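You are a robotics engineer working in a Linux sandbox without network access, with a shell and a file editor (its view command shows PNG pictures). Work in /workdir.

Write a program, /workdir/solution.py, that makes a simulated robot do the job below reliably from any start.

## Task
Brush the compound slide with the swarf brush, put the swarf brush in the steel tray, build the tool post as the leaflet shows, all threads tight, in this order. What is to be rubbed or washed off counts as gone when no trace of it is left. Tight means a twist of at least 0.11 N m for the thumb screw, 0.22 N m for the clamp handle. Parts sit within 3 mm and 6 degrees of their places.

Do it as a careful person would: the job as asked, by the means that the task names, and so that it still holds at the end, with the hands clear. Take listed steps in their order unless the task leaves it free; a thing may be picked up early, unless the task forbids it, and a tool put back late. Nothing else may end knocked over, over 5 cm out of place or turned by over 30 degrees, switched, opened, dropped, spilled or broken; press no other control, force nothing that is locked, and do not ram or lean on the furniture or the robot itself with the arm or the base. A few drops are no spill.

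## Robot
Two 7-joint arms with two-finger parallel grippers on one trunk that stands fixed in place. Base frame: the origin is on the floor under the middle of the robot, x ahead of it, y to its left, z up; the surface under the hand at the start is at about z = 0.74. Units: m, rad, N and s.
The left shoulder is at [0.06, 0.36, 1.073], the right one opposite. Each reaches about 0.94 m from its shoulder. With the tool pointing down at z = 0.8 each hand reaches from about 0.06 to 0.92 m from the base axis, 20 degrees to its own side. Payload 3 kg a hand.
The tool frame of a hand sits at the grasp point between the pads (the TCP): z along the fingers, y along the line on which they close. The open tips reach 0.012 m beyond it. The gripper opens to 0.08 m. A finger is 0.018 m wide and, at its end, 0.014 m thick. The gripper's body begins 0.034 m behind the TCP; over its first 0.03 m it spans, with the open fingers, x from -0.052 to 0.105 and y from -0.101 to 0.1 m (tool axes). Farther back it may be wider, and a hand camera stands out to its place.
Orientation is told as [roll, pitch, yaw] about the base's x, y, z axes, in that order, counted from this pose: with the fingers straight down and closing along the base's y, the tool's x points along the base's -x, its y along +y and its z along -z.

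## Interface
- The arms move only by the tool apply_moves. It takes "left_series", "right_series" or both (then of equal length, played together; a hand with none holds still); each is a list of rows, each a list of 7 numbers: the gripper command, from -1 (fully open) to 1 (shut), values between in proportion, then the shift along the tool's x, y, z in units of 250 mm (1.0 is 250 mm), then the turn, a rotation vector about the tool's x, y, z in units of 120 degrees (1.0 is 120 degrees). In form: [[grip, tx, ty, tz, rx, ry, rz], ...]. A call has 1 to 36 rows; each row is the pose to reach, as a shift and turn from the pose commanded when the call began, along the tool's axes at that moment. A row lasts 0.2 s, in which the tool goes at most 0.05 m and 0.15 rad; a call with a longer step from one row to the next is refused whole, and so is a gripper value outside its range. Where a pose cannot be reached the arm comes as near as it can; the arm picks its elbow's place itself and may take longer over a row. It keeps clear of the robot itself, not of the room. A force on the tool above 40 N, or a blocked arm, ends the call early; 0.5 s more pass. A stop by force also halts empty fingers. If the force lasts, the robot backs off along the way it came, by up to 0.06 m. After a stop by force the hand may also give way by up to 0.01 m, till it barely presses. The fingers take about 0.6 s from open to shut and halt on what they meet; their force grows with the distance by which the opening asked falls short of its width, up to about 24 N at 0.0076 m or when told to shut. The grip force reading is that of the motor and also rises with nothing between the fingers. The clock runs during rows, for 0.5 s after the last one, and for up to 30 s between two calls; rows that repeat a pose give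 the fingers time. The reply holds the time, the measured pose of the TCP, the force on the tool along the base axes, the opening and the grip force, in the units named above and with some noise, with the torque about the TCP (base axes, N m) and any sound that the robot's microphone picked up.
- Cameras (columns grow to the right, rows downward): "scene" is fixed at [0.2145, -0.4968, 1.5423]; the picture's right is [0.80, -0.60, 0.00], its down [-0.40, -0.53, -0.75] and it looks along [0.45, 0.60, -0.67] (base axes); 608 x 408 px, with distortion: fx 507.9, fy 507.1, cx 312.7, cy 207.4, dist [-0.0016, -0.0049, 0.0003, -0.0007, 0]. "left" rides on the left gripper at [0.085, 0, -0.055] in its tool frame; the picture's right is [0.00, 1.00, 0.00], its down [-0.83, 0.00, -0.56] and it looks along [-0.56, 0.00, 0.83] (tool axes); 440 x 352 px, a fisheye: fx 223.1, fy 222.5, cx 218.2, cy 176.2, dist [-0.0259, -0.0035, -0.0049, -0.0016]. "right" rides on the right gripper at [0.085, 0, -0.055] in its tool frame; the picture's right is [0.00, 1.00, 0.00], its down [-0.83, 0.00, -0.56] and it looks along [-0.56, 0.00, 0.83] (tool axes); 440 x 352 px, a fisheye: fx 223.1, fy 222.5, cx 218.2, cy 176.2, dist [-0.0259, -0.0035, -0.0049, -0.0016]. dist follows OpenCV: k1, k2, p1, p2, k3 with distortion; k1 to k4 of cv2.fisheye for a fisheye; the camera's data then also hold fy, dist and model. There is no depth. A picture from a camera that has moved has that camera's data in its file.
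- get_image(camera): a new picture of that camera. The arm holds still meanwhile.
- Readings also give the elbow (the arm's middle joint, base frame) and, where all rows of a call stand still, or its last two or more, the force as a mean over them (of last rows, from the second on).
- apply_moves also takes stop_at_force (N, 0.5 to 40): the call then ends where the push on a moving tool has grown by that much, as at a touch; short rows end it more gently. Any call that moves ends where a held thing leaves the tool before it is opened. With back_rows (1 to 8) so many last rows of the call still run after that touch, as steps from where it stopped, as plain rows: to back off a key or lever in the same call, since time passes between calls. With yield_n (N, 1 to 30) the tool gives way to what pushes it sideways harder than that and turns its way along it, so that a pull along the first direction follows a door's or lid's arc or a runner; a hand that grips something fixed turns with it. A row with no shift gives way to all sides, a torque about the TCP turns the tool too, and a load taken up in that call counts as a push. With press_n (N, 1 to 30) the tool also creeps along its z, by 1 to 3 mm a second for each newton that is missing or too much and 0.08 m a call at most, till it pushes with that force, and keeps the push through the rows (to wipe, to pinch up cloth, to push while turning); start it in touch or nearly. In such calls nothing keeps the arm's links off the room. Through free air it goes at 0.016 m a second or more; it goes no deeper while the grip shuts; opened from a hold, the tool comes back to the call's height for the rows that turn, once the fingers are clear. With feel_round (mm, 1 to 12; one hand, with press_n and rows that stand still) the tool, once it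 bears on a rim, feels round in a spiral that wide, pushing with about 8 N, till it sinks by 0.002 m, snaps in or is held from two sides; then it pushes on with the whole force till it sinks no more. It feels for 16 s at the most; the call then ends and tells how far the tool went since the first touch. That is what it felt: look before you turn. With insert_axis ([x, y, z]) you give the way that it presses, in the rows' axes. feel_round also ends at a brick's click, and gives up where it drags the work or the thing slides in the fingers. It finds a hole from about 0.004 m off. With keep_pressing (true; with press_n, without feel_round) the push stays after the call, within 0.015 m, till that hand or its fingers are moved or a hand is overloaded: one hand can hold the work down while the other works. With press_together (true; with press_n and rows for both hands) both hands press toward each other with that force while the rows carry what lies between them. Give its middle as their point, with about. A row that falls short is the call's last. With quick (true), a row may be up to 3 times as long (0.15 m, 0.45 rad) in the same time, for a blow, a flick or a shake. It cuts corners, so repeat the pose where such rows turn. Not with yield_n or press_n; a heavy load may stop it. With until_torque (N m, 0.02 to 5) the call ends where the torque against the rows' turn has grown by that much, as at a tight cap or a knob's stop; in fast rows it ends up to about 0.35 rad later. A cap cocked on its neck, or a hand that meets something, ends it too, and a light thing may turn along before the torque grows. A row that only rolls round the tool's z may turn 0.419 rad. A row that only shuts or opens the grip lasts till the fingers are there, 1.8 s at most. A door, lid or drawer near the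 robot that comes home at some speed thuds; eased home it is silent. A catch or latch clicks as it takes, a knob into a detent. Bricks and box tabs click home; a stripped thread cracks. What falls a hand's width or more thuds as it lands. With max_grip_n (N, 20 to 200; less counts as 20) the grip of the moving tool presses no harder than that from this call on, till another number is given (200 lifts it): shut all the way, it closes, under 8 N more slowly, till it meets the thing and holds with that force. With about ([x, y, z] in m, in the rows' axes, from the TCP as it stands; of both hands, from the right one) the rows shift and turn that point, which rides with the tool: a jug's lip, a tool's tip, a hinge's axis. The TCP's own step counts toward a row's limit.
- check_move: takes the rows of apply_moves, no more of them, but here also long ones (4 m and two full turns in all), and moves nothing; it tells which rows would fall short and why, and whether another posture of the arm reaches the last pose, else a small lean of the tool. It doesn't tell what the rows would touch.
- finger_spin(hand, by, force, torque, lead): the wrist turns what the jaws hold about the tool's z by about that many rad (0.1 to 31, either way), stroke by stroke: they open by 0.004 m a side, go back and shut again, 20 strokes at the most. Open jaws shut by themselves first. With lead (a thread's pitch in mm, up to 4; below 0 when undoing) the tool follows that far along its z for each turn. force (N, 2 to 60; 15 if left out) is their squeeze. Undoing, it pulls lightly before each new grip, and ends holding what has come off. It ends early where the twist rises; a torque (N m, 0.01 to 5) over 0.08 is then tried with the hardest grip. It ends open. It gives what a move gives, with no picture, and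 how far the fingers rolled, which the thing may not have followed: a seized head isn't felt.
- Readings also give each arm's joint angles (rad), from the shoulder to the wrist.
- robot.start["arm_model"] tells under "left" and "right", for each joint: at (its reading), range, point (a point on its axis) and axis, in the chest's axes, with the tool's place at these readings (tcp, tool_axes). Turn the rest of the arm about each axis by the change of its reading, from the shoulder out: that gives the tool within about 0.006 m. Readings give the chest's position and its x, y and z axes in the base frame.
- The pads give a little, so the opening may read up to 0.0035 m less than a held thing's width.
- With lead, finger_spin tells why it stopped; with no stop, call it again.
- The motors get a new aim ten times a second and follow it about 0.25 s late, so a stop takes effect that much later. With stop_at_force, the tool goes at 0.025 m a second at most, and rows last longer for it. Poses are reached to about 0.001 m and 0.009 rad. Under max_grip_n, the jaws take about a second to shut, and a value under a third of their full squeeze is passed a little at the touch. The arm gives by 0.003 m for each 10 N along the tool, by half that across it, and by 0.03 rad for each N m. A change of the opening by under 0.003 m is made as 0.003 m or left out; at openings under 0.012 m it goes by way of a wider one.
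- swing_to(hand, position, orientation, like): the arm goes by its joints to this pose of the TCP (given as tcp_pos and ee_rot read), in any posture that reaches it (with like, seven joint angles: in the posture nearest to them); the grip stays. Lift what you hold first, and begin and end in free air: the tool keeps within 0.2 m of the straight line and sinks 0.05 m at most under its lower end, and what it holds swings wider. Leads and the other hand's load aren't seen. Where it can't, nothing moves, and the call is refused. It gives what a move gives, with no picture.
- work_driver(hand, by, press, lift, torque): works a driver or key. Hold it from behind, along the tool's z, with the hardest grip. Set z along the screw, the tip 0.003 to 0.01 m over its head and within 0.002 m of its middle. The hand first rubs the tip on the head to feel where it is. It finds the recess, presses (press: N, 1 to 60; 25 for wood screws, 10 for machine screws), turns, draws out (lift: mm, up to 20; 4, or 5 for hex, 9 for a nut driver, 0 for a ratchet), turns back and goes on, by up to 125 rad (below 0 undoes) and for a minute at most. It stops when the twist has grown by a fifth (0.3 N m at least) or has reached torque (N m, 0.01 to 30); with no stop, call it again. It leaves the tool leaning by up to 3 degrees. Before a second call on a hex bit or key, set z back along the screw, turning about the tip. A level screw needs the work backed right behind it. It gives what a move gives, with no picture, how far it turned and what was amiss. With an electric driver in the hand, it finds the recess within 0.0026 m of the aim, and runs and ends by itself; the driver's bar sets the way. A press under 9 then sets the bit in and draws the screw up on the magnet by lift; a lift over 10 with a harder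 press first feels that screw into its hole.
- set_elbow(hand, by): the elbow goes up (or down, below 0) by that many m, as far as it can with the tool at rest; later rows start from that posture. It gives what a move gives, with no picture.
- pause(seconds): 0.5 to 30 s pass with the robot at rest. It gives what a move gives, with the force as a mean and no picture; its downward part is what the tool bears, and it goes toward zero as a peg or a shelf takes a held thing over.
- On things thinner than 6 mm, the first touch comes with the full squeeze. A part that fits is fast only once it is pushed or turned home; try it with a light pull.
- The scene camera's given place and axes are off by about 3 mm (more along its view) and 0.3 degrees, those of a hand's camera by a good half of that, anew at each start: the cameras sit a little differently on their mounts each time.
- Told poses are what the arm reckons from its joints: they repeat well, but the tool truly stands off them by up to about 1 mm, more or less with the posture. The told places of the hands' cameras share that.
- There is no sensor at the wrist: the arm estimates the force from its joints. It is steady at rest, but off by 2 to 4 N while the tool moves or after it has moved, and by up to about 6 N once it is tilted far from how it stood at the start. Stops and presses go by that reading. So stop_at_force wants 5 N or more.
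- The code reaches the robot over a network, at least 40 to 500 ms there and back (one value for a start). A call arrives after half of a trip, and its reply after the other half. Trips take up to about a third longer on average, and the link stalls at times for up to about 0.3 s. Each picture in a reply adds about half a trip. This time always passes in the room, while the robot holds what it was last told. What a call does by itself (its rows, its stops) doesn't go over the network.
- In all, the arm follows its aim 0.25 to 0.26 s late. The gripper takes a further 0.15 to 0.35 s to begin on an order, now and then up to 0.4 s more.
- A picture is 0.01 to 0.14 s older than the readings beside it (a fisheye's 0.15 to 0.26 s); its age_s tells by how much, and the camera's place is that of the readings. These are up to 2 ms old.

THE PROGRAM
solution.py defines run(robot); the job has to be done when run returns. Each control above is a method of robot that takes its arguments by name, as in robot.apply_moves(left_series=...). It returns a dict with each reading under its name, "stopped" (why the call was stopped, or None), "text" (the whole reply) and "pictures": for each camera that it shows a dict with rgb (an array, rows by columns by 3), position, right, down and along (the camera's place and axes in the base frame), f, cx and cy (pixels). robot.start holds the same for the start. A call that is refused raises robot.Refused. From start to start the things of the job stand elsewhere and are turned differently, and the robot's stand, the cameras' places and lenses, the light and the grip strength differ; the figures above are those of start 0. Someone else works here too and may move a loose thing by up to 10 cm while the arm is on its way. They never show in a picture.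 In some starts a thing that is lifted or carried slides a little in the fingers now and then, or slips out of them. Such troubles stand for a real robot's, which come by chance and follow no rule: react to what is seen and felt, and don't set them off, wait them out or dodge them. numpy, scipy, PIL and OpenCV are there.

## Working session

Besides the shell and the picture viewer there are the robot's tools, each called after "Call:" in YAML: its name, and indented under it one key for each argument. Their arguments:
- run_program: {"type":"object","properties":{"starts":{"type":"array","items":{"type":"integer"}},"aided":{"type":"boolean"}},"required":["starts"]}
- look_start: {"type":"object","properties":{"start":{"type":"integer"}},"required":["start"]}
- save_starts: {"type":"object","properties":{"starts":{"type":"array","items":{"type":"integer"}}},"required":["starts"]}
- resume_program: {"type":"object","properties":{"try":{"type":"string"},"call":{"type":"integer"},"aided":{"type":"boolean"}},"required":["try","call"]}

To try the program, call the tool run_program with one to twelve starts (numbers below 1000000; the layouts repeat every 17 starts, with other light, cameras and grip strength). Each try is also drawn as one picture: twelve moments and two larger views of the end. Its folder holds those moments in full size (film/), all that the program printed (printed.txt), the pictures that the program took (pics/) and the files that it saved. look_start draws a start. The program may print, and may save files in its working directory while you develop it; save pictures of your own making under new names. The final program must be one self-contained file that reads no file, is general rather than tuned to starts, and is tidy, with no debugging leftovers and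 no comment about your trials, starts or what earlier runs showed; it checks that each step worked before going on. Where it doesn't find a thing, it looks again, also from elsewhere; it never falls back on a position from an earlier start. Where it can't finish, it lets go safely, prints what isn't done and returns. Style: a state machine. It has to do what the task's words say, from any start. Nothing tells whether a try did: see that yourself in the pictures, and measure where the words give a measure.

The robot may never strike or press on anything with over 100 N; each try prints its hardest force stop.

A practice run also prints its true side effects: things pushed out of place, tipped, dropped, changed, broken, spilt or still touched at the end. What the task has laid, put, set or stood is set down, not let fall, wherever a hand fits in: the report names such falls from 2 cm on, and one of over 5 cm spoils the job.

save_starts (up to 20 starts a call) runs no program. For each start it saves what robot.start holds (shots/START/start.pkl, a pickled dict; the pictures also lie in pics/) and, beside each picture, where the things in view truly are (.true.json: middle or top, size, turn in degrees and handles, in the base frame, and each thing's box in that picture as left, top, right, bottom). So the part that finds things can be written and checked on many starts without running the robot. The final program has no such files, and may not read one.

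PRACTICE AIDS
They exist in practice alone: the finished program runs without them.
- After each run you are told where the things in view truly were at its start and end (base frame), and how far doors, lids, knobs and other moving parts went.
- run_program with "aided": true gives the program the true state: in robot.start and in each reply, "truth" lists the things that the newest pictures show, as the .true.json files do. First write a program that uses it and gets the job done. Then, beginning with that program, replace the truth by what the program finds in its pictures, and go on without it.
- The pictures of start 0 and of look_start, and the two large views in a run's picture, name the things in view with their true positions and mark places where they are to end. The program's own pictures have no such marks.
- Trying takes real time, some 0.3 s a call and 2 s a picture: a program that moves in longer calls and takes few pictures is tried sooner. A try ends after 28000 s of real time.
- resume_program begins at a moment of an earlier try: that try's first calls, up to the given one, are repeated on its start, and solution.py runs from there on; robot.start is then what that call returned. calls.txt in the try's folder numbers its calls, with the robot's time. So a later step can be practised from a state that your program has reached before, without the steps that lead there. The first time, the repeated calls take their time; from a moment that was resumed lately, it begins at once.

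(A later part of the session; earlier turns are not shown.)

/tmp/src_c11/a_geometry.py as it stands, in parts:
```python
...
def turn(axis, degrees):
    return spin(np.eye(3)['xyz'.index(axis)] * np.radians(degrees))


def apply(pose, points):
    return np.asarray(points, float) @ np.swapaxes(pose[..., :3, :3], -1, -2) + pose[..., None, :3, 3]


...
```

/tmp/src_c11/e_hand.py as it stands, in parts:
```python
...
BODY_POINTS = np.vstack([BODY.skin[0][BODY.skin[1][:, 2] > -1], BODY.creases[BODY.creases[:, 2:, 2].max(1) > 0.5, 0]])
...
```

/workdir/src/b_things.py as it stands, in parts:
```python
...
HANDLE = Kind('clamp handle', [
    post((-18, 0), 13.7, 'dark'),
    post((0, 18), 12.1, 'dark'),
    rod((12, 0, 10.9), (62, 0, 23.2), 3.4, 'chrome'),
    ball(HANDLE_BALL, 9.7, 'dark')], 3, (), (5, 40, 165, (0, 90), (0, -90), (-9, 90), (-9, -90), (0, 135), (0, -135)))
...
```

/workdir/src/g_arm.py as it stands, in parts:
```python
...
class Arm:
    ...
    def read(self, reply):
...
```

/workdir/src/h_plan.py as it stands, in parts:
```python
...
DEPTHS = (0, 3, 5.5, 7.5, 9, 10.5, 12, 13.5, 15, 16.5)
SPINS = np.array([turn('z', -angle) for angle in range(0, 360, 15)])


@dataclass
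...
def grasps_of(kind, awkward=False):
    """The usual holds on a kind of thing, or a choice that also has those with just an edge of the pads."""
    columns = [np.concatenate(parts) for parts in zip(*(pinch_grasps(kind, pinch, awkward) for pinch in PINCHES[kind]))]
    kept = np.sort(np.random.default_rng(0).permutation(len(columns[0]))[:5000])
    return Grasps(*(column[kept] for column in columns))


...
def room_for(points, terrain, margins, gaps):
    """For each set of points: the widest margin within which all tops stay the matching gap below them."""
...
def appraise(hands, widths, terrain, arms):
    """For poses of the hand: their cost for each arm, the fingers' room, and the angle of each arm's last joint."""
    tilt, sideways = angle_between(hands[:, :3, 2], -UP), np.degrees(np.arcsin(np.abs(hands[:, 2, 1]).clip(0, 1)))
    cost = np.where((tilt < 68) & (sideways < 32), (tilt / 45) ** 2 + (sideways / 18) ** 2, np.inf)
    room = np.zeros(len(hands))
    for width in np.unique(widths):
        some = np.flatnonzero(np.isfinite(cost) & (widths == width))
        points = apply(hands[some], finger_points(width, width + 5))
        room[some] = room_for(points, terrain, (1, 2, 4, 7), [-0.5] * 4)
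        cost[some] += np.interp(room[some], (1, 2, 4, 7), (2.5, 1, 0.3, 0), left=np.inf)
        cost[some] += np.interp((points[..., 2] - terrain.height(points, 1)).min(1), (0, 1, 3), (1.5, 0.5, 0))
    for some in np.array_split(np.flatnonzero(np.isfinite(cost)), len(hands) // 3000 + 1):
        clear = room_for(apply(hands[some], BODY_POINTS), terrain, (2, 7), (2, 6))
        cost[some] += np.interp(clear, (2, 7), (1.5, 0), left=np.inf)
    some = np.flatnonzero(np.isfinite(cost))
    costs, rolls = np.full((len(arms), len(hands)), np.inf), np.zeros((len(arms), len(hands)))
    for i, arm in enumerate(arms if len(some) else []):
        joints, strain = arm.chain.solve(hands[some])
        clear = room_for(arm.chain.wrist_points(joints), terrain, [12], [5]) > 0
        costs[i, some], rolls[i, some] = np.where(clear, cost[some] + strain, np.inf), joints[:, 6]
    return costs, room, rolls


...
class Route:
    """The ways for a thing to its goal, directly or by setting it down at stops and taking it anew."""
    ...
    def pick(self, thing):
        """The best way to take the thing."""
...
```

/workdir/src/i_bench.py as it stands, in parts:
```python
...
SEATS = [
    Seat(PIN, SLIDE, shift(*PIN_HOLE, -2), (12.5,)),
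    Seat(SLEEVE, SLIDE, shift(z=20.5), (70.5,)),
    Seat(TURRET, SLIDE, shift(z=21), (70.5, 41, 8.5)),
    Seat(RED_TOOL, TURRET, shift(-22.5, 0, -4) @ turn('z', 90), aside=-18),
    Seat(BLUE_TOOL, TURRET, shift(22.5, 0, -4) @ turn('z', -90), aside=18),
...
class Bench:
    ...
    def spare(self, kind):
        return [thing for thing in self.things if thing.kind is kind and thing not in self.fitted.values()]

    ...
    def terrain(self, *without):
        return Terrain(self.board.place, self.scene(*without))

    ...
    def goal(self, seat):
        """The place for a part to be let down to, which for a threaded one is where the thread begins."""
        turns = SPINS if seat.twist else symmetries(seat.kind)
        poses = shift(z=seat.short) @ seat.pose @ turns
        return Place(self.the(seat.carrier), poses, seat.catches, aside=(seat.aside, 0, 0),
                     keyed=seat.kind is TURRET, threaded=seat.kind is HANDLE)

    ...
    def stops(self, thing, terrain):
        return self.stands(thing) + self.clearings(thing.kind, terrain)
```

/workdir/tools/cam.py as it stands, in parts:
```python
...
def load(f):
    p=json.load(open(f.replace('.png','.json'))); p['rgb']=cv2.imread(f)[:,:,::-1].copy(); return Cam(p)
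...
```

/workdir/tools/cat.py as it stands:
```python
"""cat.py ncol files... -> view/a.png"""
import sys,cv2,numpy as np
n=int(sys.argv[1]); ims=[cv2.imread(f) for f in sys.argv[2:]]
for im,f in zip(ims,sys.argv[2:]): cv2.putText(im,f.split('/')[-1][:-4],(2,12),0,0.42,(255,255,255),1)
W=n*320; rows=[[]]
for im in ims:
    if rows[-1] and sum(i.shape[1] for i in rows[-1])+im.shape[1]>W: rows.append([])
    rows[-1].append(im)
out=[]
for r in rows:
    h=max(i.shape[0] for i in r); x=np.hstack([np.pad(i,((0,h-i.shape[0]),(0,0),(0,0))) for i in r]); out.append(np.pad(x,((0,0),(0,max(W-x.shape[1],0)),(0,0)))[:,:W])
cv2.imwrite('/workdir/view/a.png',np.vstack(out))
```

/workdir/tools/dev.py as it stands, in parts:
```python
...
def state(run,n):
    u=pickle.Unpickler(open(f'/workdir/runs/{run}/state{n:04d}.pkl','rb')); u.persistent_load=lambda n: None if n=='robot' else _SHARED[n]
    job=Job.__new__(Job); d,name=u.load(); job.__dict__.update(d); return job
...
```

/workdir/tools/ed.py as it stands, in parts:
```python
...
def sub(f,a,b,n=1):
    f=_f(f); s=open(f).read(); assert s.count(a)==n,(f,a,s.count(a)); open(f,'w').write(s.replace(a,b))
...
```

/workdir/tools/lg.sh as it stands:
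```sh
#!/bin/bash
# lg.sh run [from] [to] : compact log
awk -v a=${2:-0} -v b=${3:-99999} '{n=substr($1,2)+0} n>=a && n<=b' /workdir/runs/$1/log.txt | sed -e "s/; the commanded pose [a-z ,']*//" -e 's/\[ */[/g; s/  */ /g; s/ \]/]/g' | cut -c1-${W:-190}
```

```bash
cd /workdir; export OMP_NUM_THREADS=1 OPENBLAS_NUM_THREADS=1; cat > /tmp/m1.py <<'E'
exec(open('/workdir/tools/dev.py').read())
import resource
def rss(): return resource.getrusage(resource.RUSAGE_SELF).ru_maxrss/1024
job=state('037_start52',849); print(rss())
b=job.bench; part=b.spare(HANDLE)[0]; print(part.pose)
t=time.time(); terrain=b.terrain(part); g=grasps_of(HANDLE); print(len(g.costs), time.time()-t, rss())
route=Route(HANDLE,b.goal(SEATS[-1]),b.stops(part,terrain),terrain,job.arms,job.doubt); print(time.time()-t,rss())
p=route.pick(part); print(time.time()-t,rss())
route.onward; print(time.time()-t,rss())
g=grasps_of(HANDLE,awkward=True); print(len(g.costs), time.time()-t, rss())
E
python3 /tmp/m1.py; ls -la --time-style=full-iso runs/037_start52 | sort -k6,7 | tail -8; for r in 43 50 51 53 54 55 56; do tail -1 runs/037_start$r/log.txt; ls -la --time-style=full-iso runs/037_start$r/log.txt; done; free -m; dmesg 2>/dev/null | tail -5
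```

```text
97.26953125
[[   0.98   -0.      0.17  767.64]
 [   0.      1.     -0.   -160.72]
 [  -0.17    0.      0.98  775.08]
 [   0.      0.      0.      1.  ]]
4050 2.7977864742279053 173.33203125
12.90544605255127 1026.6953125
pick clamp handle right cost 3.33 at pick 0.2 flaw 0.04 arrival 3.0 tilt 20.0 grasp [-3.75  0.   10.75] [ 0.5   0.   -0.87] 28.0 41.1
13.155056238174438 1026.6953125
23.01005244255066 1042.06640625
5000 39.51056480407715 1042.06640625
-rw-r--r--  1 agent agent   110020 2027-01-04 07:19:32.568844114 +0000 v0845_hold_collar_123.png
drwxr-xr-x  2 agent agent    12288 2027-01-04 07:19:40.051360316 +0000 pics
-rw-r--r--  1 agent agent 35799124 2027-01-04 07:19:40.087063802 +0000 views.pkl
-rw-r--r--  1 agent agent    50637 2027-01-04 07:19:40.392849510 +0000 log.txt
-rw-r--r--  1 agent agent   113853 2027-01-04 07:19:40.392849510 +0000 v0849_seat_collar_124.png
-rw-r--r--  1 agent agent  7879093 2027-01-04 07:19:40.397434183 +0000 state0849.pkl
drwxr-xr-x  2 agent agent     4096 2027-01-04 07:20:25.243065707 +0000 film
drwxr-xr-x  4 agent agent    12288 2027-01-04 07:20:29.943065905 +0000 .
[900 2388s] END real 4046s
-rw-r--r-- 1 agent agent 55773 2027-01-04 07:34:42.556669257 +0000 runs/037_start43/log.txt
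[906 2346s] END real 3586s
-rw-r--r-- 1 agent agent 53914 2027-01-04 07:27:24.312218121 +0000 runs/037_start50/log.txt
[868 2173s] END real 3589s
-rw-r--r-- 1 agent agent 52299 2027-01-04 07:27:25.796369542 +0000 runs/037_start51/log.txt
[909 2335s] END real 3708s
-rw-r--r-- 1 agent agent 55546 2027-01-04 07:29:07.655087742 +0000 runs/037_start53/log.txt
[970 2562s] END real 4100s
-rw-r--r-- 1 agent agent 59252 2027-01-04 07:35:39.749237905 +0000 runs/037_start54/log.txt
[1275 3100s] END real 3591s
-rw-r--r-- 1 agent agent 67521 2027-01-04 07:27:29.843711127 +0000 runs/037_start55/log.txt
[1043 2548s] END real 3457s
-rw-r--r-- 1 agent agent 55150 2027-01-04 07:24:55.505463396 +0000 runs/037_start56/log.txt
               total        used        free      shared  buff/cache   available
Mem:            3984         445        3132          13         645        3539
Swap:              0           0           0
```

```bash
cd /workdir; export OMP_NUM_THREADS=1 OPENBLAS_NUM_THREADS=1; cat tools/ed.py; cp -r src /tmp/src_c12; python3 - <<'E'
exec(open('tools/ed.py').read())
sub('h','''    """For poses of the hand: their cost for each arm, the fingers' room, and the angle of each arm's last joint."""
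''','''    """For poses of the hand: their cost for each arm, the fingers' room, and the angle of each arm's last joint."""
    if len(hands) > BATCH:
        batches = [appraise(hands[i:i + BATCH], widths[i:i + BATCH], terrain, arms) for i in range(0, len(hands), BATCH)]
        return [np.concatenate(parts, -1) for parts in zip(*batches)]
''')
sub('h','''    for some in np.array_split(np.flatnonzero(np.isfinite(cost)), len(hands) // 3000 + 1):
        clear = room_for(apply(hands[some], BODY_POINTS), terrain, (2, 7), (2, 6))
        cost[some] += np.interp(clear, (2, 7), (1.5, 0), left=np.inf)
''','''    some = np.flatnonzero(np.isfinite(cost))
    clear = room_for(apply(hands[some], BODY_POINTS), terrain, (2, 7), (2, 6))
    cost[some] += np.interp(clear, (2, 7), (1.5, 0), left=np.inf)
''')
sub('h','''SPINS = np.array([turn('z', -angle) for angle in range(0, 360, 15)])
''','''SPINS = np.array([turn('z', -angle) for angle in range(0, 360, 15)])
BATCH = 3000
''')
E
python3 /tmp/m1.py; cat src/a*.py | head -90; cat src/e*.py
```

```text
import glob
def _f(f): return f if '/' in f else glob.glob(f'/workdir/src/{f}*')[0]
def sub(f,a,b,n=1):
    f=_f(f); s=open(f).read(); assert s.count(a)==n,(f,a,s.count(a)); open(f,'w').write(s.replace(a,b))
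def between(f,a,b,new):
    f=_f(f); s=open(f).read(); assert s.count(a)==1,(f,a,s.count(a)); i=s.index(a); j=len(s) if b is None else s.index(b,i+1); open(f,'w').write(s[:i]+new+s[j:])
97.55859375
[[   0.98   -0.      0.17  767.64]
 [   0.      1.     -0.   -160.72]
 [  -0.17    0.      0.98  775.08]
 [   0.      0.      0.      1.  ]]
4050 2.807671070098877 173.6640625
12.334003925323486 401.73828125
pick clamp handle right cost 3.33 at pick 0.2 flaw 0.04 arrival 3.0 tilt 20.0 grasp [-3.75  0.   10.75] [ 0.5   0.   -0.87] 28.0 41.1
12.636343717575073 401.73828125
22.975486993789673 436.484375
5000 40.69200015068054 599.9765625
"""Brush the compound slide, put the brush in the tray and build the four-way tool post.

Lengths are in mm and angles in degrees, except where they pass to or from the robot.
A pose is a 4 x 4 matrix; most helpers also take stacks of poses.
"""
import itertools
from collections import Counter
from contextlib import suppress
from dataclasses import dataclass, replace
from enum import Enum
from functools import cache, cached_property

import cv2
import numpy as np
from scipy import ndimage
from scipy.spatial.transform import Rotation

inv = np.linalg.inv
UP = np.array([0.0, 0.0, 1.0])


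class Setback(Exception):
    """A step did not work out; looking again and trying anew may help."""


# ---------------------------------------------------------------- geometry

def shift(x=0.0, y=0.0, z=0.0):
    pose = np.eye(4)
    pose[:3, 3] = x, y, z
    return pose


def spin(vector):
    """The pose that turns by a rotation vector in radians."""
    pose = np.eye(4)
    pose[:3, :3] = Rotation.from_rotvec(vector).as_matrix()
    return pose


def turn(axis, degrees):
    return spin(np.eye(3)['xyz'.index(axis)] * np.radians(degrees))


def apply(pose, points):
    return np.asarray(points, float) @ np.swapaxes(pose[..., :3, :3], -1, -2) + pose[..., None, :3, 3]


def point_in(pose, point):
    return pose[..., :3, :3] @ np.asarray(point, float) + pose[..., :3, 3]


def nudged(pose, step):
    """The pose shifted by step[:3] and turned about its own origin by step[3:] (radians)."""
    result = spin(step[3:]) @ pose
    result[:3, 3] = pose[:3, 3] + step[:3]
    return result


def step_between(start, end):
    return np.r_[end[:3, 3] - start[:3, 3], Rotation.from_matrix(end[:3, :3] @ start[:3, :3].T).as_rotvec()]


def twirled(pose, point, degrees):
    """The pose turned about the vertical through a point."""
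    return shift(*point) @ turn('z', degrees) @ shift(*-point) @ pose


def dot(first, second):
    return np.einsum('...i,...i', first, second)


def norm(vectors):
    return np.sqrt(dot(vectors, vectors))


def unit(vectors):
    return vectors / (norm(vectors)[..., None] + 1e-12)


def angle_between(first, second):
    return np.degrees(np.arccos(np.clip(dot(unit(first), unit(second)), -1, 1)))


def heading(pose):
    return np.degrees(np.arctan2(pose[1, 0], pose[0, 0]))


def ticks(half, spacing):
    """Evenly spread middles of the pieces of [-half, half]."""


# ---------------------------------------------------------------- the gripper, in its tool frame

WIDE_OPEN = 80.0
BACK_OFF = 28
PAD_MIDDLE, PAD_HALF = np.array([0, 2.9]), np.array([8.5, 8.5])
PADS = Kind('pads', [block((-8.6, 8.6), (40.3 * side, 49.4 * side), (-6.2, 9.4), 'hand') for side in (-1, 1)], 2)
HOUSING = [block((-20.5, 20.5), (-101, 101), (-107, -34), 'hand'), block((-52, -20), (-15, 15), (-78, -45), 'hand')]
CAMERA = block((-13, 13), (-15, 15), (-28, 0), 'hand').moved(shift(85, 0, -55) @ turn('y', -34))
BODY = Kind('hand', HOUSING + [
    CAMERA, CAMERA.moved(shift(z=-BACK_OFF)), post((-125, -109), 90, 'hand'),
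    block((-30, 30), (-12, 12), (-10, 0), 'hand').moved(shift(52, 0, -77) @ turn('y', -19))], 11)
BODY_POINTS = np.vstack([BODY.skin[0][BODY.skin[1][:, 2] > -1], BODY.creases[BODY.creases[:, 2:, 2].max(1) > 0.5, 0]])


def hand_kind(opening):
    """What a hand's own camera sees of it."""
    shapes, inner = list(HOUSING), opening / 2
    for side in (-1, 1):
        slant = block((-9, 9), (-6, 6), (-15, 15), 'hand').moved(shift(0, side * (inner + 14), -14) @ turn('x', 35 * side))
        shapes += [block((-9, 9), (side * inner, side * (inner + 14)), (-9, 12.2), 'hand'), slant,
                   block((-10, 10), (side * (inner + 10), side * (inner + 27)), (-34, -24), 'hand')]
    return Kind('hand', shapes)


def finger_points(shut, opened):
    """Points round the room that the fingers need to come in along z and to go between two openings."""
    inner, outer = shut / 2 + 1, opened / 2 + 14
    profile = [(y, 12.2) for y in np.linspace(inner, outer, 5)] + [(inner, z) for z in (4, -4, -12, -23)]
    profile += [(outer + wider, z) for wider, z in ((0, 6), (0, -1), (4, -8), (9, -15), (13, -23), (13, -30))]
    points = [(x, y, z) for x in (-9, -3, 3, 9) for y, z in profile]
    points += itertools.product((-9, 9), (inner + 5, inner + 10), (6, 0, -6, -13, -21))
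    return np.vstack([points, np.multiply(points, (1, -1, 1))])
```

```bash
cd /workdir; W=170 tools/lg.sh 037_start55 575 700 | grep -v -e 'truth \(compound\|swarf\|tray\|clamp\|washer\|spacing\)' -e 'confirm \(compound\|swarf\|tray\|clamp\|washer\|spacing\)' | head -70; ls runs/037_start55 | grep 'confirm_screw' | tail -22; cat runs/037_start55/printed.txt
```

```text
[576 1393s] confirm tool turret 0.7 0.22 [0.3 -0.09 0. 0. -0. -0.95]
[576 1393s] truth tool turret err [0.1 0.3 -0.] tilt 0/0 yaw 83/83.0 z 0.802 
[576 1393s] seat thumb screw 0.72 0.33 [-0.06 -0.08 0.7 -0.05 -0.15 -0.]
[576 1393s] truth thumb screw err [0.1 -0.2 0.4] tilt 0/0 yaw 83/165.0 z 0.825 
[576 1393s] REL 2 screw_in past 19.0 carrier 83.0
[576 1393s] ==== FIT thumb screw real 2064s
[576 1393s] pick thumb screw left cost 0.05 at pick 0.01 flaw 0.0 arrival 0.01 tilt 5.01 grasp [0.26 0. 2.99] [-0.09 0. -1.] 18.0 31.1
[580 1400s] elbow [-0.5 0.5 0.8 1.92 -0.49 0.82 -2.86] [0.23 0.36 0. 1.94 0. 0.75 -3.17]
[581 1403s] swung [0.23 0.37 0. 1.94 0. 0.75 -3.18] 0.65
[585 1408s] confirm thumb screw 0.29 -0.6 [-2.21 1.2 -0.48 -4.72 -10.11 -0.12]
[585 1408s] truth thumb screw err [-91.9 -23.4 -49.2] tilt 11/0 yaw 1/70.0 z 0.825 
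[585 1408s] SETBACK the thumb screw is no longer where it was
[585 1408s] ==== RECOVER thumb screw real 2078s
[587 1413s] ==== SURVEY thumb screw real 2081s
[592 1424s] elbow [0.65 0.36 -0.72 1.99 0.31 0.9 -0.23] [-0.03 0.28 0. 2. -0. 0.87 -0.02]
[593 1426s] swung [-0.02 0.28 -0. 2. 0. 0.87 -0.02] 0.73
[620 1479s] confirm thrust washer 0.82 0.44 [-0.08 0.14 -0. 0. -0. 0.01]
[620 1479s] truth thrust washer err [0.3 -0.3 -0.6] tilt 0/0 yaw -111/-90.0 z 0.764 
[620 1479s] confirm thumb screw 0.24 -0.64 [0.14 0.48 -0.34 -4.02 -2.95 0.18]
[620 1479s] truth thumb screw err [-91.4 -23.9 -49.2] tilt 5/0 yaw 1/70.0 z 0.825 
[620 1479s] found 15 missing []
[620 1479s] ==== SECURE thumb screw real 2146s
[620 1479s] pick thumb screw left cost 76.79 at pick 19.4 flaw 7.3 arrival inf tilt 22.91 grasp [9.2 -1.55 -16.29] [0.26 0.97 -0.04] 44.0 64.3
[629 1528s] confirm thumb screw 0.44 0.03 [3.51 -1.82 -1.21 -0.76 0.02 -1.9]
[629 1528s] truth thumb screw err [-24.9 -12.6 -37.9] tilt 101/0 yaw 83/70.0 z 0.825 
[629 1528s] SETBACK the thumb screw is no longer where it was
[629 1528s] ==== RECOVER thumb screw real 2199s
[631 1532s] ==== SURVEY thumb screw real 2202s
[642 1554s] elbow [-0.45 0.81 0.95 1.6 -0.93 0.91 -2.35] [0.29 0.55 -0. 1.66 -0.11 0.68 -2.77]
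[643 1556s] swung [0.29 0.55 0. 1.66 -0.12 0.68 -2.77] 0.57
[660 1590s] elbow [0.1 0.96 0.71 1.14 -0.81 1.06 -2.28] [0.53 0.83 0. 1.18 -0.17 0.92 -2.53]
[661 1592s] swung [0.51 0.83 0.04 1.18 -0.2 0.92 -2.52] 0.57
[665 1598s] confirm thrust washer 0.82 0.63 [-0.1 -0.28 0. -0. 0. 0.01]
[665 1598s] truth thrust washer err [0.2 -0.6 -0.6] tilt 0/0 yaw -111/-90.0 z 0.764 
[665 1598s] confirm thumb screw 0.53 0.42 [0.05 -5.5 -1.09 -3.11 0.11 -6.22]
[665 1598s] truth thumb screw err [-27.3 -16.1 -38.4] tilt 98/0 yaw 77/70.0 z 0.825 
[665 1598s] found 15 missing []
[665 1598s] ==== SECURE thumb screw real 2258s
[665 1598s] pick thumb screw right cost 30.01 at pick 17.57 flaw 5.28 arrival inf tilt 38.34 grasp [-17.73 -7.02 0.] [1. 0.09 -0.] 12.0 33.6
[672 1630s] confirm thumb screw 0.3 -0.42 [3.5 -2.93 -0.59 2.75 0.33 -6.05]
[672 1630s] truth thumb screw err [-22.2 -19.1 -38.3] tilt 101/0 yaw 76/70.0 z 0.825 
[672 1630s] SETBACK the thumb screw is no longer where it was
[672 1630s] ==== RECOVER thumb screw real 2297s
[674 1634s] ==== SURVEY thumb screw real 2300s
[678 1643s] elbow [0.76 0.38 -0.74 1.98 0.34 0.9 -0.17] [0.06 0.29 0. 1.99 0.01 0.86 0.05]
[679 1645s] swung [0.06 0.29 0. 1.99 0. 0.87 0.05] 0.64
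v0751_confirm_screw_133.png
v0758_confirm_screw_134.png
v0795_confirm_screw_141.png
v0802_confirm_screw_142.png
v0838_confirm_screw_149.png
v0845_confirm_screw_150.png
v0887_confirm_screw_157.png
v0962_confirm_screw_170.png
v0994_confirm_screw_177.png
v1003_confirm_screw_178.png
v1039_confirm_screw_185.png
v1048_confirm_screw_186.png
v1082_confirm_screw_193.png
v1091_confirm_screw_194.png
v1127_confirm_screw_201.png
v1136_confirm_screw_202.png
v1170_confirm_screw_209.png
v1179_confirm_screw_210.png
v1213_confirm_screw_217.png
v1222_confirm_screw_218.png
v1263_confirm_screw_225.png
v1272_confirm_screw_226.png
secure: the left arm was held up: stopped in row 7 (left hand): the held thing left the tool; the commanded pose is now the measured one
fit: the left arm was held up: stopped in row 6 (left hand): the held thing left the tool; the commanded pose is now the measured one
fit: the thumb screw is no longer where it was
secure: the thumb screw is no longer where it was
secure: the thumb screw is no longer where it was
fit: the thumb screw is no longer where it was
fit: the thumb screw is no longer where it was
fit: the thumb screw is no longer where it was
fit: the left arm was held up: stopped in row 6 (left hand): the held thing left the tool; the commanded pose is now the measured one
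fit: no thumb screw is found
fit: no thumb screw is found
fit: the thumb screw is no longer where it was
fit: the thumb screw is no longer where it was
fit: the thumb screw is no longer where it was
fit: the thumb screw is no longer where it was
fit: the thumb screw is no longer where it was
fit: the thumb screw is no longer where it was
fit: the fingers do not get round the thing
fit: the thumb screw is no longer where it was
Not done: fit the thumb screw; screw in the thumb screw; tighten the thumb screw; align the tool turret; fit the thrust washer; fit the spacing collar; fit the clamp handle; screw down the clamp handle; pull tight the clamp handle; inspect the tool post
```

```bash
cd /workdir; export OMP_NUM_THREADS=1 OPENBLAS_NUM_THREADS=1; cat > /tmp/tr.py <<'E'
import pickle,sys,numpy as np
run,name,a,b=sys.argv[1],sys.argv[2],int(sys.argv[3]),int(sys.argv[4])
f=open(f'/workdir/runs/{run}/views.pkl','rb'); last=None
while f.peek(1):
    m=pickle.load(f)
    if a<=m['n']<=b:
        s=[(tuple(np.round(np.array(x['centre'])*1000).astype(int).tolist()),x.get('tilt'),x.get('now','')) for x in m['truth'] if name in x['name'] and 'centre' in x and not (name=='screw' and abs(x['centre'][2]-.825)<.002)]
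        if s!=last and s: print(m['n'],s); last=s
E
python3 /tmp/tr.py 037_start55 screw 560 1275; python3 tools/cat.py 1 runs/037_start55/v0629_confirm_screw* runs/037_start55/v0665_confirm_screw* runs/037_start55/v0751_confirm_screw*;  W=170 tools/lg.sh 037_start55 700 1275 | grep -e screw -e found | grep -v ==== | head -70
```

```text
576 [((880, -149, 7), 80, '')]
[706 1697s] confirm thumb screw 0.63 0.41 [-1.28 -3.15 0.85 -1.49 0.1 -3.11]
[706 1697s] truth thumb screw err [-27.8 -19.2 -37.9] tilt 97/0 yaw 72/70.0 z 0.825 
[706 1697s] found 15 missing []
[706 1697s] pick thumb screw right cost 18.16 at pick 5.97 flaw 5.2 arrival inf tilt 52.71 grasp [-17.73 -7.02 0.] [1. 0.09 -0.] 12.0 24.8
[717 1742s] confirm thumb screw 0.38 -0.38 [3.09 -4.44 0.18 2.57 0.04 1.02]
[717 1742s] truth thumb screw err [-24.9 -23.7 -37.1] tilt 99/0 yaw 77/70.0 z 0.825 
[717 1742s] SETBACK the thumb screw is no longer where it was
[751 1810s] confirm thumb screw 0.63 0.43 [-1.51 -0.65 1.57 -3.08 0.16 -2.29]
[751 1810s] truth thumb screw err [-28.7 -19.7 -37.2] tilt 94/0 yaw 58/70.0 z 0.825 
[751 1810s] found 15 missing []
[751 1810s] pick thumb screw left cost 16.91 at pick 5.02 flaw 4.56 arrival inf tilt 32.46 grasp [-18.3 -3. 0.] [1. 0. -0.] 12.0 24.8
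[758 1839s] confirm thumb screw 0.33 -0.67 [4.74 -4.42 0.89 4.36 0.03 5.77]
[758 1839s] truth thumb screw err [-25.4 -24.3 -35.1] tilt 98/0 yaw 78/70.0 z 0.825 
[758 1839s] SETBACK the thumb screw is no longer where it was
[795 1913s] confirm thumb screw 0.63 0.42 [0.45 -2.45 -0.09 -2.36 0.14 -1.79]
[795 1913s] truth thumb screw err [-27.7 -22.2 -37.9] tilt 91/0 yaw 30/70.0 z 0.825 
[795 1913s] found 15 missing []
[795 1913s] pick thumb screw right cost 16.06 at pick 3.84 flaw 4.77 arrival inf tilt 42.24 grasp [-18.52 -1.94 0.] [1. -0.09 -0.] 12.0 26.1
[802 1944s] confirm thumb screw 0.3 -0.46 [4.81 -1.65 0.43 3.11 -0.19 0.39]
[802 1944s] truth thumb screw err [-23. -23.9 -36.6] tilt 95/0 yaw 61/70.0 z 0.825 
[802 1944s] SETBACK the thumb screw is no longer where it was
[838 2016s] confirm thumb screw 0.65 0.29 [-3.4 -1.89 2.87 -1.93 0.2 -3.43]
[838 2016s] truth thumb screw err [-30.2 -24.2 -35.5] tilt 90/0 yaw -19/70.0 z 0.825 
[838 2016s] found 15 missing []
[838 2016s] pick thumb screw left cost 15.3 at pick 3.2 flaw 4.32 arrival inf tilt 22.2 grasp [-18.25 -1.05 0.] [1. 0.09 -0.] 12.0 26.1
[845 2036s] confirm thumb screw 0.53 0.18 [-3.36 -2.74 -0.3 -8.84 1.89 -8.89]
[845 2036s] truth thumb screw err [-31.4 -27.5 -38.2] tilt 80/0 yaw -93/70.0 z 0.825 
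[845 2036s] pick thumb screw left cost 15.36 at pick 3.3 flaw 4.3 arrival inf tilt 11.83 grasp [-16.76 -0.92 0.] [1. 0.09 -0.] 12.0 26.1
[850 2051s] grip thumb screw 13.3 for 12.0 [0.9 -1.5 -1.4]
[887 2124s] confirm thumb screw 0.51 -0.22 [1.66 -2.78 -2.54 6.35 -0.2 -0.47]
[887 2124s] truth thumb screw err [-30.5 -29.6 -16.2] tilt 87/0 yaw -61/74.0 z 0.825 
[887 2124s] found 14 missing ['thumb screw']
[887 2124s] SETBACK no thumb screw is found
[920 2197s] found 14 missing ['thumb screw']
[920 2197s] SETBACK no thumb screw is found
[955 2274s] found 15 missing []
[955 2274s] pick thumb screw right cost 30.25 at pick 18.28 flaw 4.85 arrival inf tilt 48.75 grasp [-17.28 -5.06 0.] [1. -0.09 -0.] 12.0 33.6
[962 2314s] confirm thumb screw 0.32 -0.35 [3.61 0.27 -0.12 -0.5 0.1 -2.06]
[962 2314s] truth thumb screw err [-22.5 -14.2 -37.6] tilt 102/0 yaw 129/74.0 z 0.825 
[962 2314s] SETBACK the thumb screw is no longer where it was
[994 2378s] confirm thumb screw 0.53 0.29 [-1.12 0.62 0.69 -1.57 0.34 -5.07]
[994 2378s] truth thumb screw err [-26.4 -13.7 -37.1] tilt 101/0 yaw 130/74.0 z 0.825 
[994 2378s] found 15 missing []
[994 2378s] pick thumb screw right cost 30.11 at pick 18.38 flaw 4.56 arrival inf tilt 52.82 grasp [-18.3 -3. 0.] [1. 0. -0.] 12.0 33.6
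[1003 2420s] confirm thumb screw 0.32 -0.39 [3.5 2.24 -0.47 -0.38 -0. -0.26]
[1003 2420s] truth thumb screw err [-22.8 -11.5 -37.6] tilt 101/0 yaw 131/74.0 z 0.825 
[1003 2420s] SETBACK the thumb screw is no longer where it was
[1039 2492s] confirm thumb screw 0.54 0.26 [0.22 0.51 -0.2 -0.57 0.2 -3.12]
[1039 2492s] truth thumb screw err [-25.4 -13.2 -37.4] tilt 100/0 yaw 129/74.0 z 0.825 
[1039 2492s] found 15 missing []
[1039 2492s] pick thumb screw right cost 34.99 at pick 19.59 flaw 7.81 arrival inf tilt 47.66 grasp [-19.63 -1.53 0.] [0.94 -0.34 -0.] 12.0 32.3
[1048 2534s] confirm thumb screw 0.3 -0.32 [4.15 -3.47 -0.42 2.46 -0.25 4.83]
[1048 2534s] truth thumb screw err [-22.5 -16.8 -37.2] tilt 103/0 yaw 127/74.0 z 0.825 
[1048 2534s] SETBACK the thumb screw is no longer where it was
[1082 2603s] confirm thumb screw 0.61 0.36 [-0.4 -3.48 0.11 1.36 -0.29 4.92]
[1082 2603s] truth thumb screw err [-27.1 -16.8 -37.] tilt 102/0 yaw 129/74.0 z 0.825 
[1082 2603s] found 15 missing []
[1082 2603s] pick thumb screw right cost 29.82 at pick 17.98 flaw 4.41 arrival inf tilt 43.46 grasp [-17.99 -4.03 0.] [1. 0.09 -0.] 12.0 33.6
[1091 2645s] confirm thumb screw 0.33 -0.47 [4.03 -4.54 0.7 10.39 1.12 1.57]
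[1091 2645s] truth thumb screw err [-23.3 -22.1 -33.6] tilt 112/0 yaw 117/74.0 z 0.825 
[1091 2645s] SETBACK the thumb screw is no longer where it was
[1127 2717s] confirm thumb screw 0.61 0.34 [0.55 -2.14 -0.27 -4.93 0.07 -3.8]
[1127 2717s] truth thumb screw err [-25.5 -18.6 -38.5] tilt 97/0 yaw 142/74.0 z 0.825 
[1127 2717s] found 15 missing []
[1127 2717s] pick thumb screw right cost 17.26 at pick 5.18 flaw 4.75 arrival inf tilt 34.38 grasp [-17.41 -5.43 0.] [0.98 0.21 -0.] 12.0 24.8
[1136 2759s] confirm thumb screw 0.28 -0.58 [5.03 0.34 0.65 6.7 0.44 8.4]
[1136 2759s] truth thumb screw err [-22.6 -18.8 -36.1] tilt 104/0 yaw 131/74.0 z 0.825 
[1136 2759s] SETBACK the thumb screw is no longer where it was
[1170 2827s] confirm thumb screw 0.58 0.44 [-0.01 -4.14 -0.15 -6.73 0.45 -6.88]
[1170 2827s] truth thumb screw err [-23.7 -22.7 -40.4] tilt 90/0 yaw 174/74.0 z 0.825 
```

View /workdir/view/a.png

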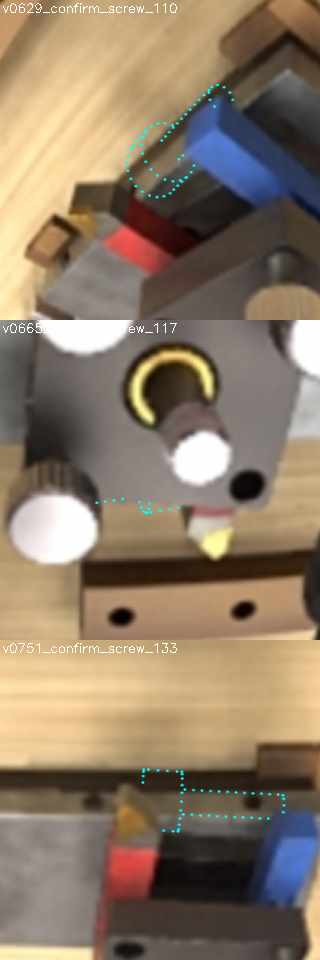

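```bash
cd /workdir; export OMP_NUM_THREADS=1 OPENBLAS_NUM_THREADS=1; python3 /tmp/tr.py 037_start55 screw 0 580 | cut -c1-220 | head -70; W=170 tools/lg.sh 037_start55 0 576 | grep -e SETBACK -e '====' -e found -e '!!' | cut -c1-150 | head -60
```

```text
4 [((611, -167, 761), 73, ''), ((600, -103, 756), 51, ''), ((715, 255, 762), 80, ''), ((590, 120, 747), 80, '')]
46 [((659, 136, 803), 0, ''), ((600, -103, 756), 51, ''), ((715, 255, 762), 80, ''), ((590, 120, 747), 80, '')]
48 [((659, 136, 810), 0, ''), ((600, -103, 756), 51, ''), ((715, 255, 762), 80, ''), ((590, 120, 747), 80, '')]
51 [((659, 136, 776), 0, ''), ((600, -103, 756), 51, ''), ((715, 255, 762), 80, ''), ((590, 120, 747), 80, '')]
72 [((659, 136, 776), 0, ''), ((880, -149, 7), 80, ''), ((715, 255, 762), 80, ''), ((590, 120, 747), 80, '')]
346 [((659, 136, 776), 0, ''), ((880, -149, 7), 80, ''), ((748, 157, 857), 0, ''), ((590, 120, 747), 80, '')]
349 [((659, 136, 776), 0, ''), ((880, -149, 7), 80, ''), ((748, 157, 830), 0, ''), ((590, 120, 747), 80, '')]
405 [((659, 136, 776), 0, ''), ((880, -149, 7), 80, ''), ((590, 120, 747), 80, '')]
436 [((791, 111, 860), 1, ''), ((880, -149, 7), 80, ''), ((590, 120, 747), 80, '')]
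439 [((791, 111, 830), 0, ''), ((880, -149, 7), 80, ''), ((590, 120, 747), 80, '')]
485 [((880, -149, 7), 80, ''), ((590, 120, 747), 80, '')]
507 [((880, -149, 7), 80, ''), ((750, 236, 782), 82, '')]
514 [((880, -149, 7), 80, ''), ((754, 241, 762), 80, '')]
526 [((880, -149, 7), 80, ''), ((796, 155, 857), 1, '')]
529 [((880, -149, 7), 80, ''), ((796, 155, 830), 0, '')]
576 [((880, -149, 7), 80, '')]
[0 0s] ==== ORIENT real 0s
[0 0s] ==== SURVEY real 0s
[31 61s] found 15 missing []
[31 61s] ==== SECURE real 138s
[53 131s] ==== SECURE real 207s
[67 163s] !! stopped in row 7 (left hand): the held thing left the tool7 (left hand): the held thing left the tool; the commanded pose is now the meas
[67 163s] SETBACK the left arm was held up: stopped in row 7 (left hand): the held thing left the tool
[67 163s] ==== RECOVER real 234s
[68 164s] !! None heard: thud, thud, thud, thud
[69 166s] ==== SURVEY real 237s
[101 230s] found 15 missing []
[101 230s] ==== BRUSH real 299s
[137 342s] ==== STOW real 449s
[145 360s] ==== FIT index pin real 474s
[176 422s] ==== FIT centre sleeve real 544s
[200 478s] ==== FIT tool turret real 612s
[217 514s] !! stopped in row 6 (left hand): the held thing left the tool6 (left hand): the held thing left the tool; the commanded pose is now the mea
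[217 514s] SETBACK the left arm was held up: stopped in row 6 (left hand): the held thing left the tool
[217 514s] ==== RECOVER tool turret real 644s
[219 517s] ==== SURVEY tool turret real 647s
[251 578s] found 15 missing []
[251 578s] ==== FIT tool turret real 701s
[276 642s] ==== FIT red tool real 778s
[300 691s] ==== FIT blue tool real 840s
[324 740s] ==== ALIGN blue tool real 899s
[331 752s] ==== FIT thumb screw real 910s
[355 800s] ==== SCREW_IN thumb screw real 964s
[405 964s] ==== ALIGN blue tool real 1280s
[412 975s] ==== ALIGN red tool real 1290s
[421 992s] ==== FIT thumb screw real 1304s
[443 1034s] ==== SCREW_IN thumb screw real 1359s
[485 1136s] ==== ALIGN red tool real 1585s
[492 1149s] ==== FIT thumb screw real 1595s
[533 1237s] ==== SCREW_IN thumb screw real 1696s
[576 1393s] ==== FIT thumb screw real 2064s
```

```bash
cd /workdir; W=200 tools/lg.sh 037_start55 53 70; sed -n 60,70p runs/037_start55/calls.txt; grep -n "TABLE\b" src/b*.py; grep -n "TABLE_TOP" src/b*.py; python3 - <<'E'
exec(open('/workdir/tools/dev.py').read())
j=state('037_start55',67); a=j.arms[0]; print(a.pose, a.opening); print(a.load.pose)
E
grep -h -B0 'held thing left' runs/03[0-9]*/printed.txt | wc -l; for f in runs/0[23][0-9]*/; do n=$(grep -c 'held thing left' $f/printed.txt 2>/dev/null); echo -n "$(basename $f):$n "; done
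```

```text
[53 131s] ==== SECURE real 207s
[53 131s] pick thumb screw left cost 1.19 at pick 0.03 flaw 0.15 arrival 1.0 tilt 7.29 grasp [-5.3 0. 5.3] [0.71 0. -0.71] 18.0 31.1
[61 151s] confirm thumb screw 0.63 0.55 [-0.23 1.54 1.25 -2.47 -1.99 -0.94]
[61 151s] truth thumb screw err [-0.5 0.7 0.2] tilt 49/51 yaw -60/-170.0 z 0.756 
[61 151s] pick thumb screw left cost 1.02 at pick 0.27 flaw 0.05 arrival 0.67 tilt 12.05 grasp [-3.31 0. 4.39] [0.6 0. -0.8] 18.0 31.1
[65 159s] reached [-0.32 0.04 -0.08]
[66 161s] grip thumb screw 17.0 for 18.0 [-1.2 -0.4 -0.9]
[67 163s] !! stopped in row 7 (left hand): the held thing left the tool7 (left hand): the held thing left the tool; the commanded pose is now the measured one
[67 163s] SETBACK the left arm was held up: stopped in row 7 (left hand): the held thing left the tool
[67 163s] ==== RECOVER real 234s
[68 164s] !! None heard: thud, thud, thud, thud
[69 166s] ==== SURVEY real 237s
60 150.8 s apply_moves
61 150.9 s get_image
62 152.9 s apply_moves
63 155.0 s apply_moves
64 156.3 s apply_moves
65 159.3 s apply_moves
66 160.8 s apply_moves
67 162.9 s apply_moves
68 164.1 s apply_moves
69 166.4 s apply_moves
70 168.0 s apply_moves
94:TABLE = Kind('table', [block((-200, 400), (-800, 800), (-50, TABLE_TOP), 'table')], 50)
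92:TABLE_TOP = -15
94:TABLE = Kind('table', [block((-200, 400), (-800, 800), (-50, TABLE_TOP), 'table')], 50)
[[  -0.5     0.86   -0.12  606.23]
 [   0.84    0.52    0.17 -112.83]
 [   0.21   -0.01   -0.98  799.41]
 [   0.      0.      0.      1.  ]] 0.0
[[   0.33    0.86    0.4   605.71]
 [  -0.57    0.52   -0.64 -112.13]
 [  -0.76   -0.01    0.66  794.04]
 [   0.      0.      0.      1.  ]]
41
020_start0:0 021_start0:0 022_start0:0 023_start0:0 023_start1:1 023_start3:0 023_start5:0 024_start3:0 025_start3:0 026_start3:0 027_start0:1 027_start1:1 027_start3:1 027_start5:0 028_start0:0 028_start10:1 028_start12:0 028_start5:0 029_start5:0 030_start5:0 031_start34:0 031_start35:0 031_start36:0 031_start38:4 032_start40:3 032_start41:0 032_start42:0 032_start45:0 032_start46:0 032_start47:2 032_start48:0 032_start49:2 033_start37:0 033_start39:0 033_start57:0 033_start65:0 034_start37:1 034_start39:0 034_start57:1 034_start65:2 035_start65:0 036_start43:0 036_start44:0 036_start65:0 036_start74:4 037_start43:0 037_start50:0 037_start51:0 037_start52:1 037_start53:1 037_start54:0 037_start55:3 037_start56:1 
```

```bash
cd /workdir; cat src/b*.py | sed -n 1,140p | cut -c1-200 | sed -n '55,138p'; ls runs/037_start55/film | head -3
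```

```text
        return [shape.moved(self.pose) for shape in self.kind.shapes]

    def outline(self, eye):
        """Rows of point, tangent and two normals along all lines that may show as edges."""
        eye = point_in(inv(self.pose), eye)
        rows = np.concatenate([self.kind.creases] + [s.limbs(eye, self.kind.spacing) for s in self.kind.shapes])
        rows = rows @ self.pose[:3, :3].T
        rows[:, 0] += self.place
        return rows


def board_shapes():
    shapes = [block((-140, 140), (-360, 360), (-15, 0), 'board'),
              block((-99, -71), (-125.6, 34.4), (0, 15.5), 'fixture', [(*at, 4.1) for at in RACK_HOLES]),
              block((-99, -71), (-169.6, -141.6), (0, 7.5), 'fixture', [(*PIN_STAND, 4.2)]),
              post((0, 9), 5.7, 'fixture', at=HANDLE_PEG)]
    shapes += [post((0, 8), 5.1, 'fixture', at=at) for at in PEGS]
    for x, y in itertools.product((-1, 1), repeat=2):
        shapes += [block((25 + 14 * x, 25 + 44 * x), (-10.3 + 74 * y, -10.3 + 84 * y), (0, 5.5), 'fixture'),
                   block((25 + 34 * x, 25 + 44 * x), (-10.3 + 54 * y, -10.3 + 74 * y), (0, 5.5), 'fixture')]
    for (x, y), along in itertools.product(((35, 231.5), (40, -200.3)), (-25, 25)):
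        shapes.append(block((x + along - 4, x + along + 4), (y - 13, y + 13), (0, 7), 'fixture'))
    return shapes + [block((-105.5, -64.5), (y - 4, y + 4), (0, 6), 'fixture') for y in (122, 227)]


def turning_tool(colour):
    return Kind(f'{colour} tool', [block((-52, 44), (-6, 6), (-6, 6), colour),
                                   block((44, 56), (-5, 6), (-6, 5), 'tip')], 4)


RACK_HOLES = [(-85, 20.4), (-85, -23.6), (-85, -67.6), (-85, -111.6)]
PIN_STAND = (-85, -155.6)
PEGS = [(-85, -205.6), (-85, -257.8), (-85, -312.6)]
HANDLE_PEG = (21.3, -275.2)
HANDLE_BALL = (70, 0, 26)
PIN_HOLE = (-19, -19)
SCREW_HOLES = [(22.5, 22.5), (-22.5, -22.5), (22.5, -22.5), (-22.5, 22.5)]
TABLE_TOP = -15

TABLE = Kind('table', [block((-200, 400), (-800, 800), (-50, TABLE_TOP), 'table')], 50)
LEAFLET = Kind('leaflet', [block((-211, 211), (0, 302), (-2, 0), 'paper').moved(foot @ turn('x', 62))
                           for foot in (turn('z', -90), shift(284) @ turn('z', 90))], 12)
BOARD = Kind('board', board_shapes(), 7)
TRAY = Kind('tray', [block((-136, 136), (-37, 37), (0, 4), 'tray')]
            + [block((-130, 130), (34 * side, 37 * side), (4, 18), 'tray') for side in (-1, 1)]
            + [block((133 * side, 136 * side), (-31, 31), (4, 18), 'tray') for side in (-1, 1)], 8, repeat=180)
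SLIDE = Kind('compound slide', [
    block((-105, 45), (-35, 35), (-13, 0), 'slide', [(*PIN_HOLE, 4.2)]),
    block((-101, 41), (-30.5, 30.5), (-26, -13), 'dark'),
    post((0, 70.5), 6, 'chrome'),
    rod((-105, 0, -12), (-121.5, 0, -12), 12, 'chrome'),
    block((-135, -129), (-29, 29), (-16.5, -7.5), 'chrome'),
    rod((-135, 22.3, -12), (-165, 22.3, -12), 4, 'chrome')], 5)
BRUSH = Kind('swarf brush', [
    block((-104, 6), (-4.6, 4.6), (-5, 5), 'green'),
    *flanks([(-104, 4.6), (-86, 9.7), (-41, 7), (-13, 8.2), (6, 17.6)], (-5, 5), 'green'),
    block((6, 19), (-17.6, 17.6), (-5, 5), 'green'),
    block((19, 46), (-18.5, 18.5), (-7, 7), 'ferrule'),
    block((46, 98), (-18, 18), (-6, 6), 'bristle')], 4)
PIN = Kind('index pin', [post((-10.5, 10.5), 3.6, 'chrome')], 1.6, (0, 90), (45,), 0)
SLEEVE = Kind('centre sleeve', [post((-20.5, 20.5), 9.6, 'brass', 6.4)], 3, (0, 90), (25, 65), 0)
TURRET = Kind('tool turret', [
    block((-29, 29), (-29, 29), (7, 21), 'dark', [(0, 0, 10.1)] + [(*at, 4) for at in SCREW_HOLES]),
    block((-16, 16), (-16, 16), (-10, 7), 'dark'),
    block((-29, 29), (-29, 29), (-21, -10), 'dark', [(0, 0, 10.1)])],
    4, (0,), (15,), 90)
TOOLS = RED_TOOL, BLUE_TOOL = turning_tool('red'), turning_tool('blue')
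SCREW = Kind('thumb screw', [post((-5.6, 5.4), 8.7, 'chrome'), post((-35.5, -5.6), 3.6, 'dark')],
             2.5, (0, 80.2, 180), (50, 65, 95, 110), 0)
WASHER = Kind('thrust washer', [post((-1.7, 1.7), 12.8, 'brass', 6.1)], 2.5, (0,), (25, 50), 0)
COLLAR = Kind('spacing collar', [post((-6.8, 6.8), 11.6, 'chrome', 6.3)], 2.5, (0, 90), (22, 45, 68), 0)
HANDLE = Kind('clamp handle', [
    post((-18, 0), 13.7, 'dark'),
    post((0, 18), 12.1, 'dark'),
    rod((12, 0, 10.9), (62, 0, 23.2), 3.4, 'chrome'),
    ball(HANDLE_BALL, 9.7, 'dark')], 3, (), (5, 40, 165, (0, 90), (0, -90), (-9, 90), (-9, -90), (0, 135), (0, -135)))
LEVER = Kind('lever of the clamp handle', HANDLE.shapes)
LYING = ((3, 90), (3, -90))
REVERSIBLE = (PIN, SLEEVE, WASHER, COLLAR)

# Where the board's holes and pegs hold parts upright.
STANDS = {SCREW: [shift(*at, 36) for at in RACK_HOLES], PIN: [shift(*PIN_STAND, 10.5)],
          SLEEVE: [shift(*PEGS[0], 20.5)], WASHER: [shift(*PEGS[1], 8.6)], COLLAR: [shift(*PEGS[2], 7)],
          HANDLE: [shift(*HANDLE_PEG, 19)]}
00_0s.png
01_54s.png
02_138s.png
```

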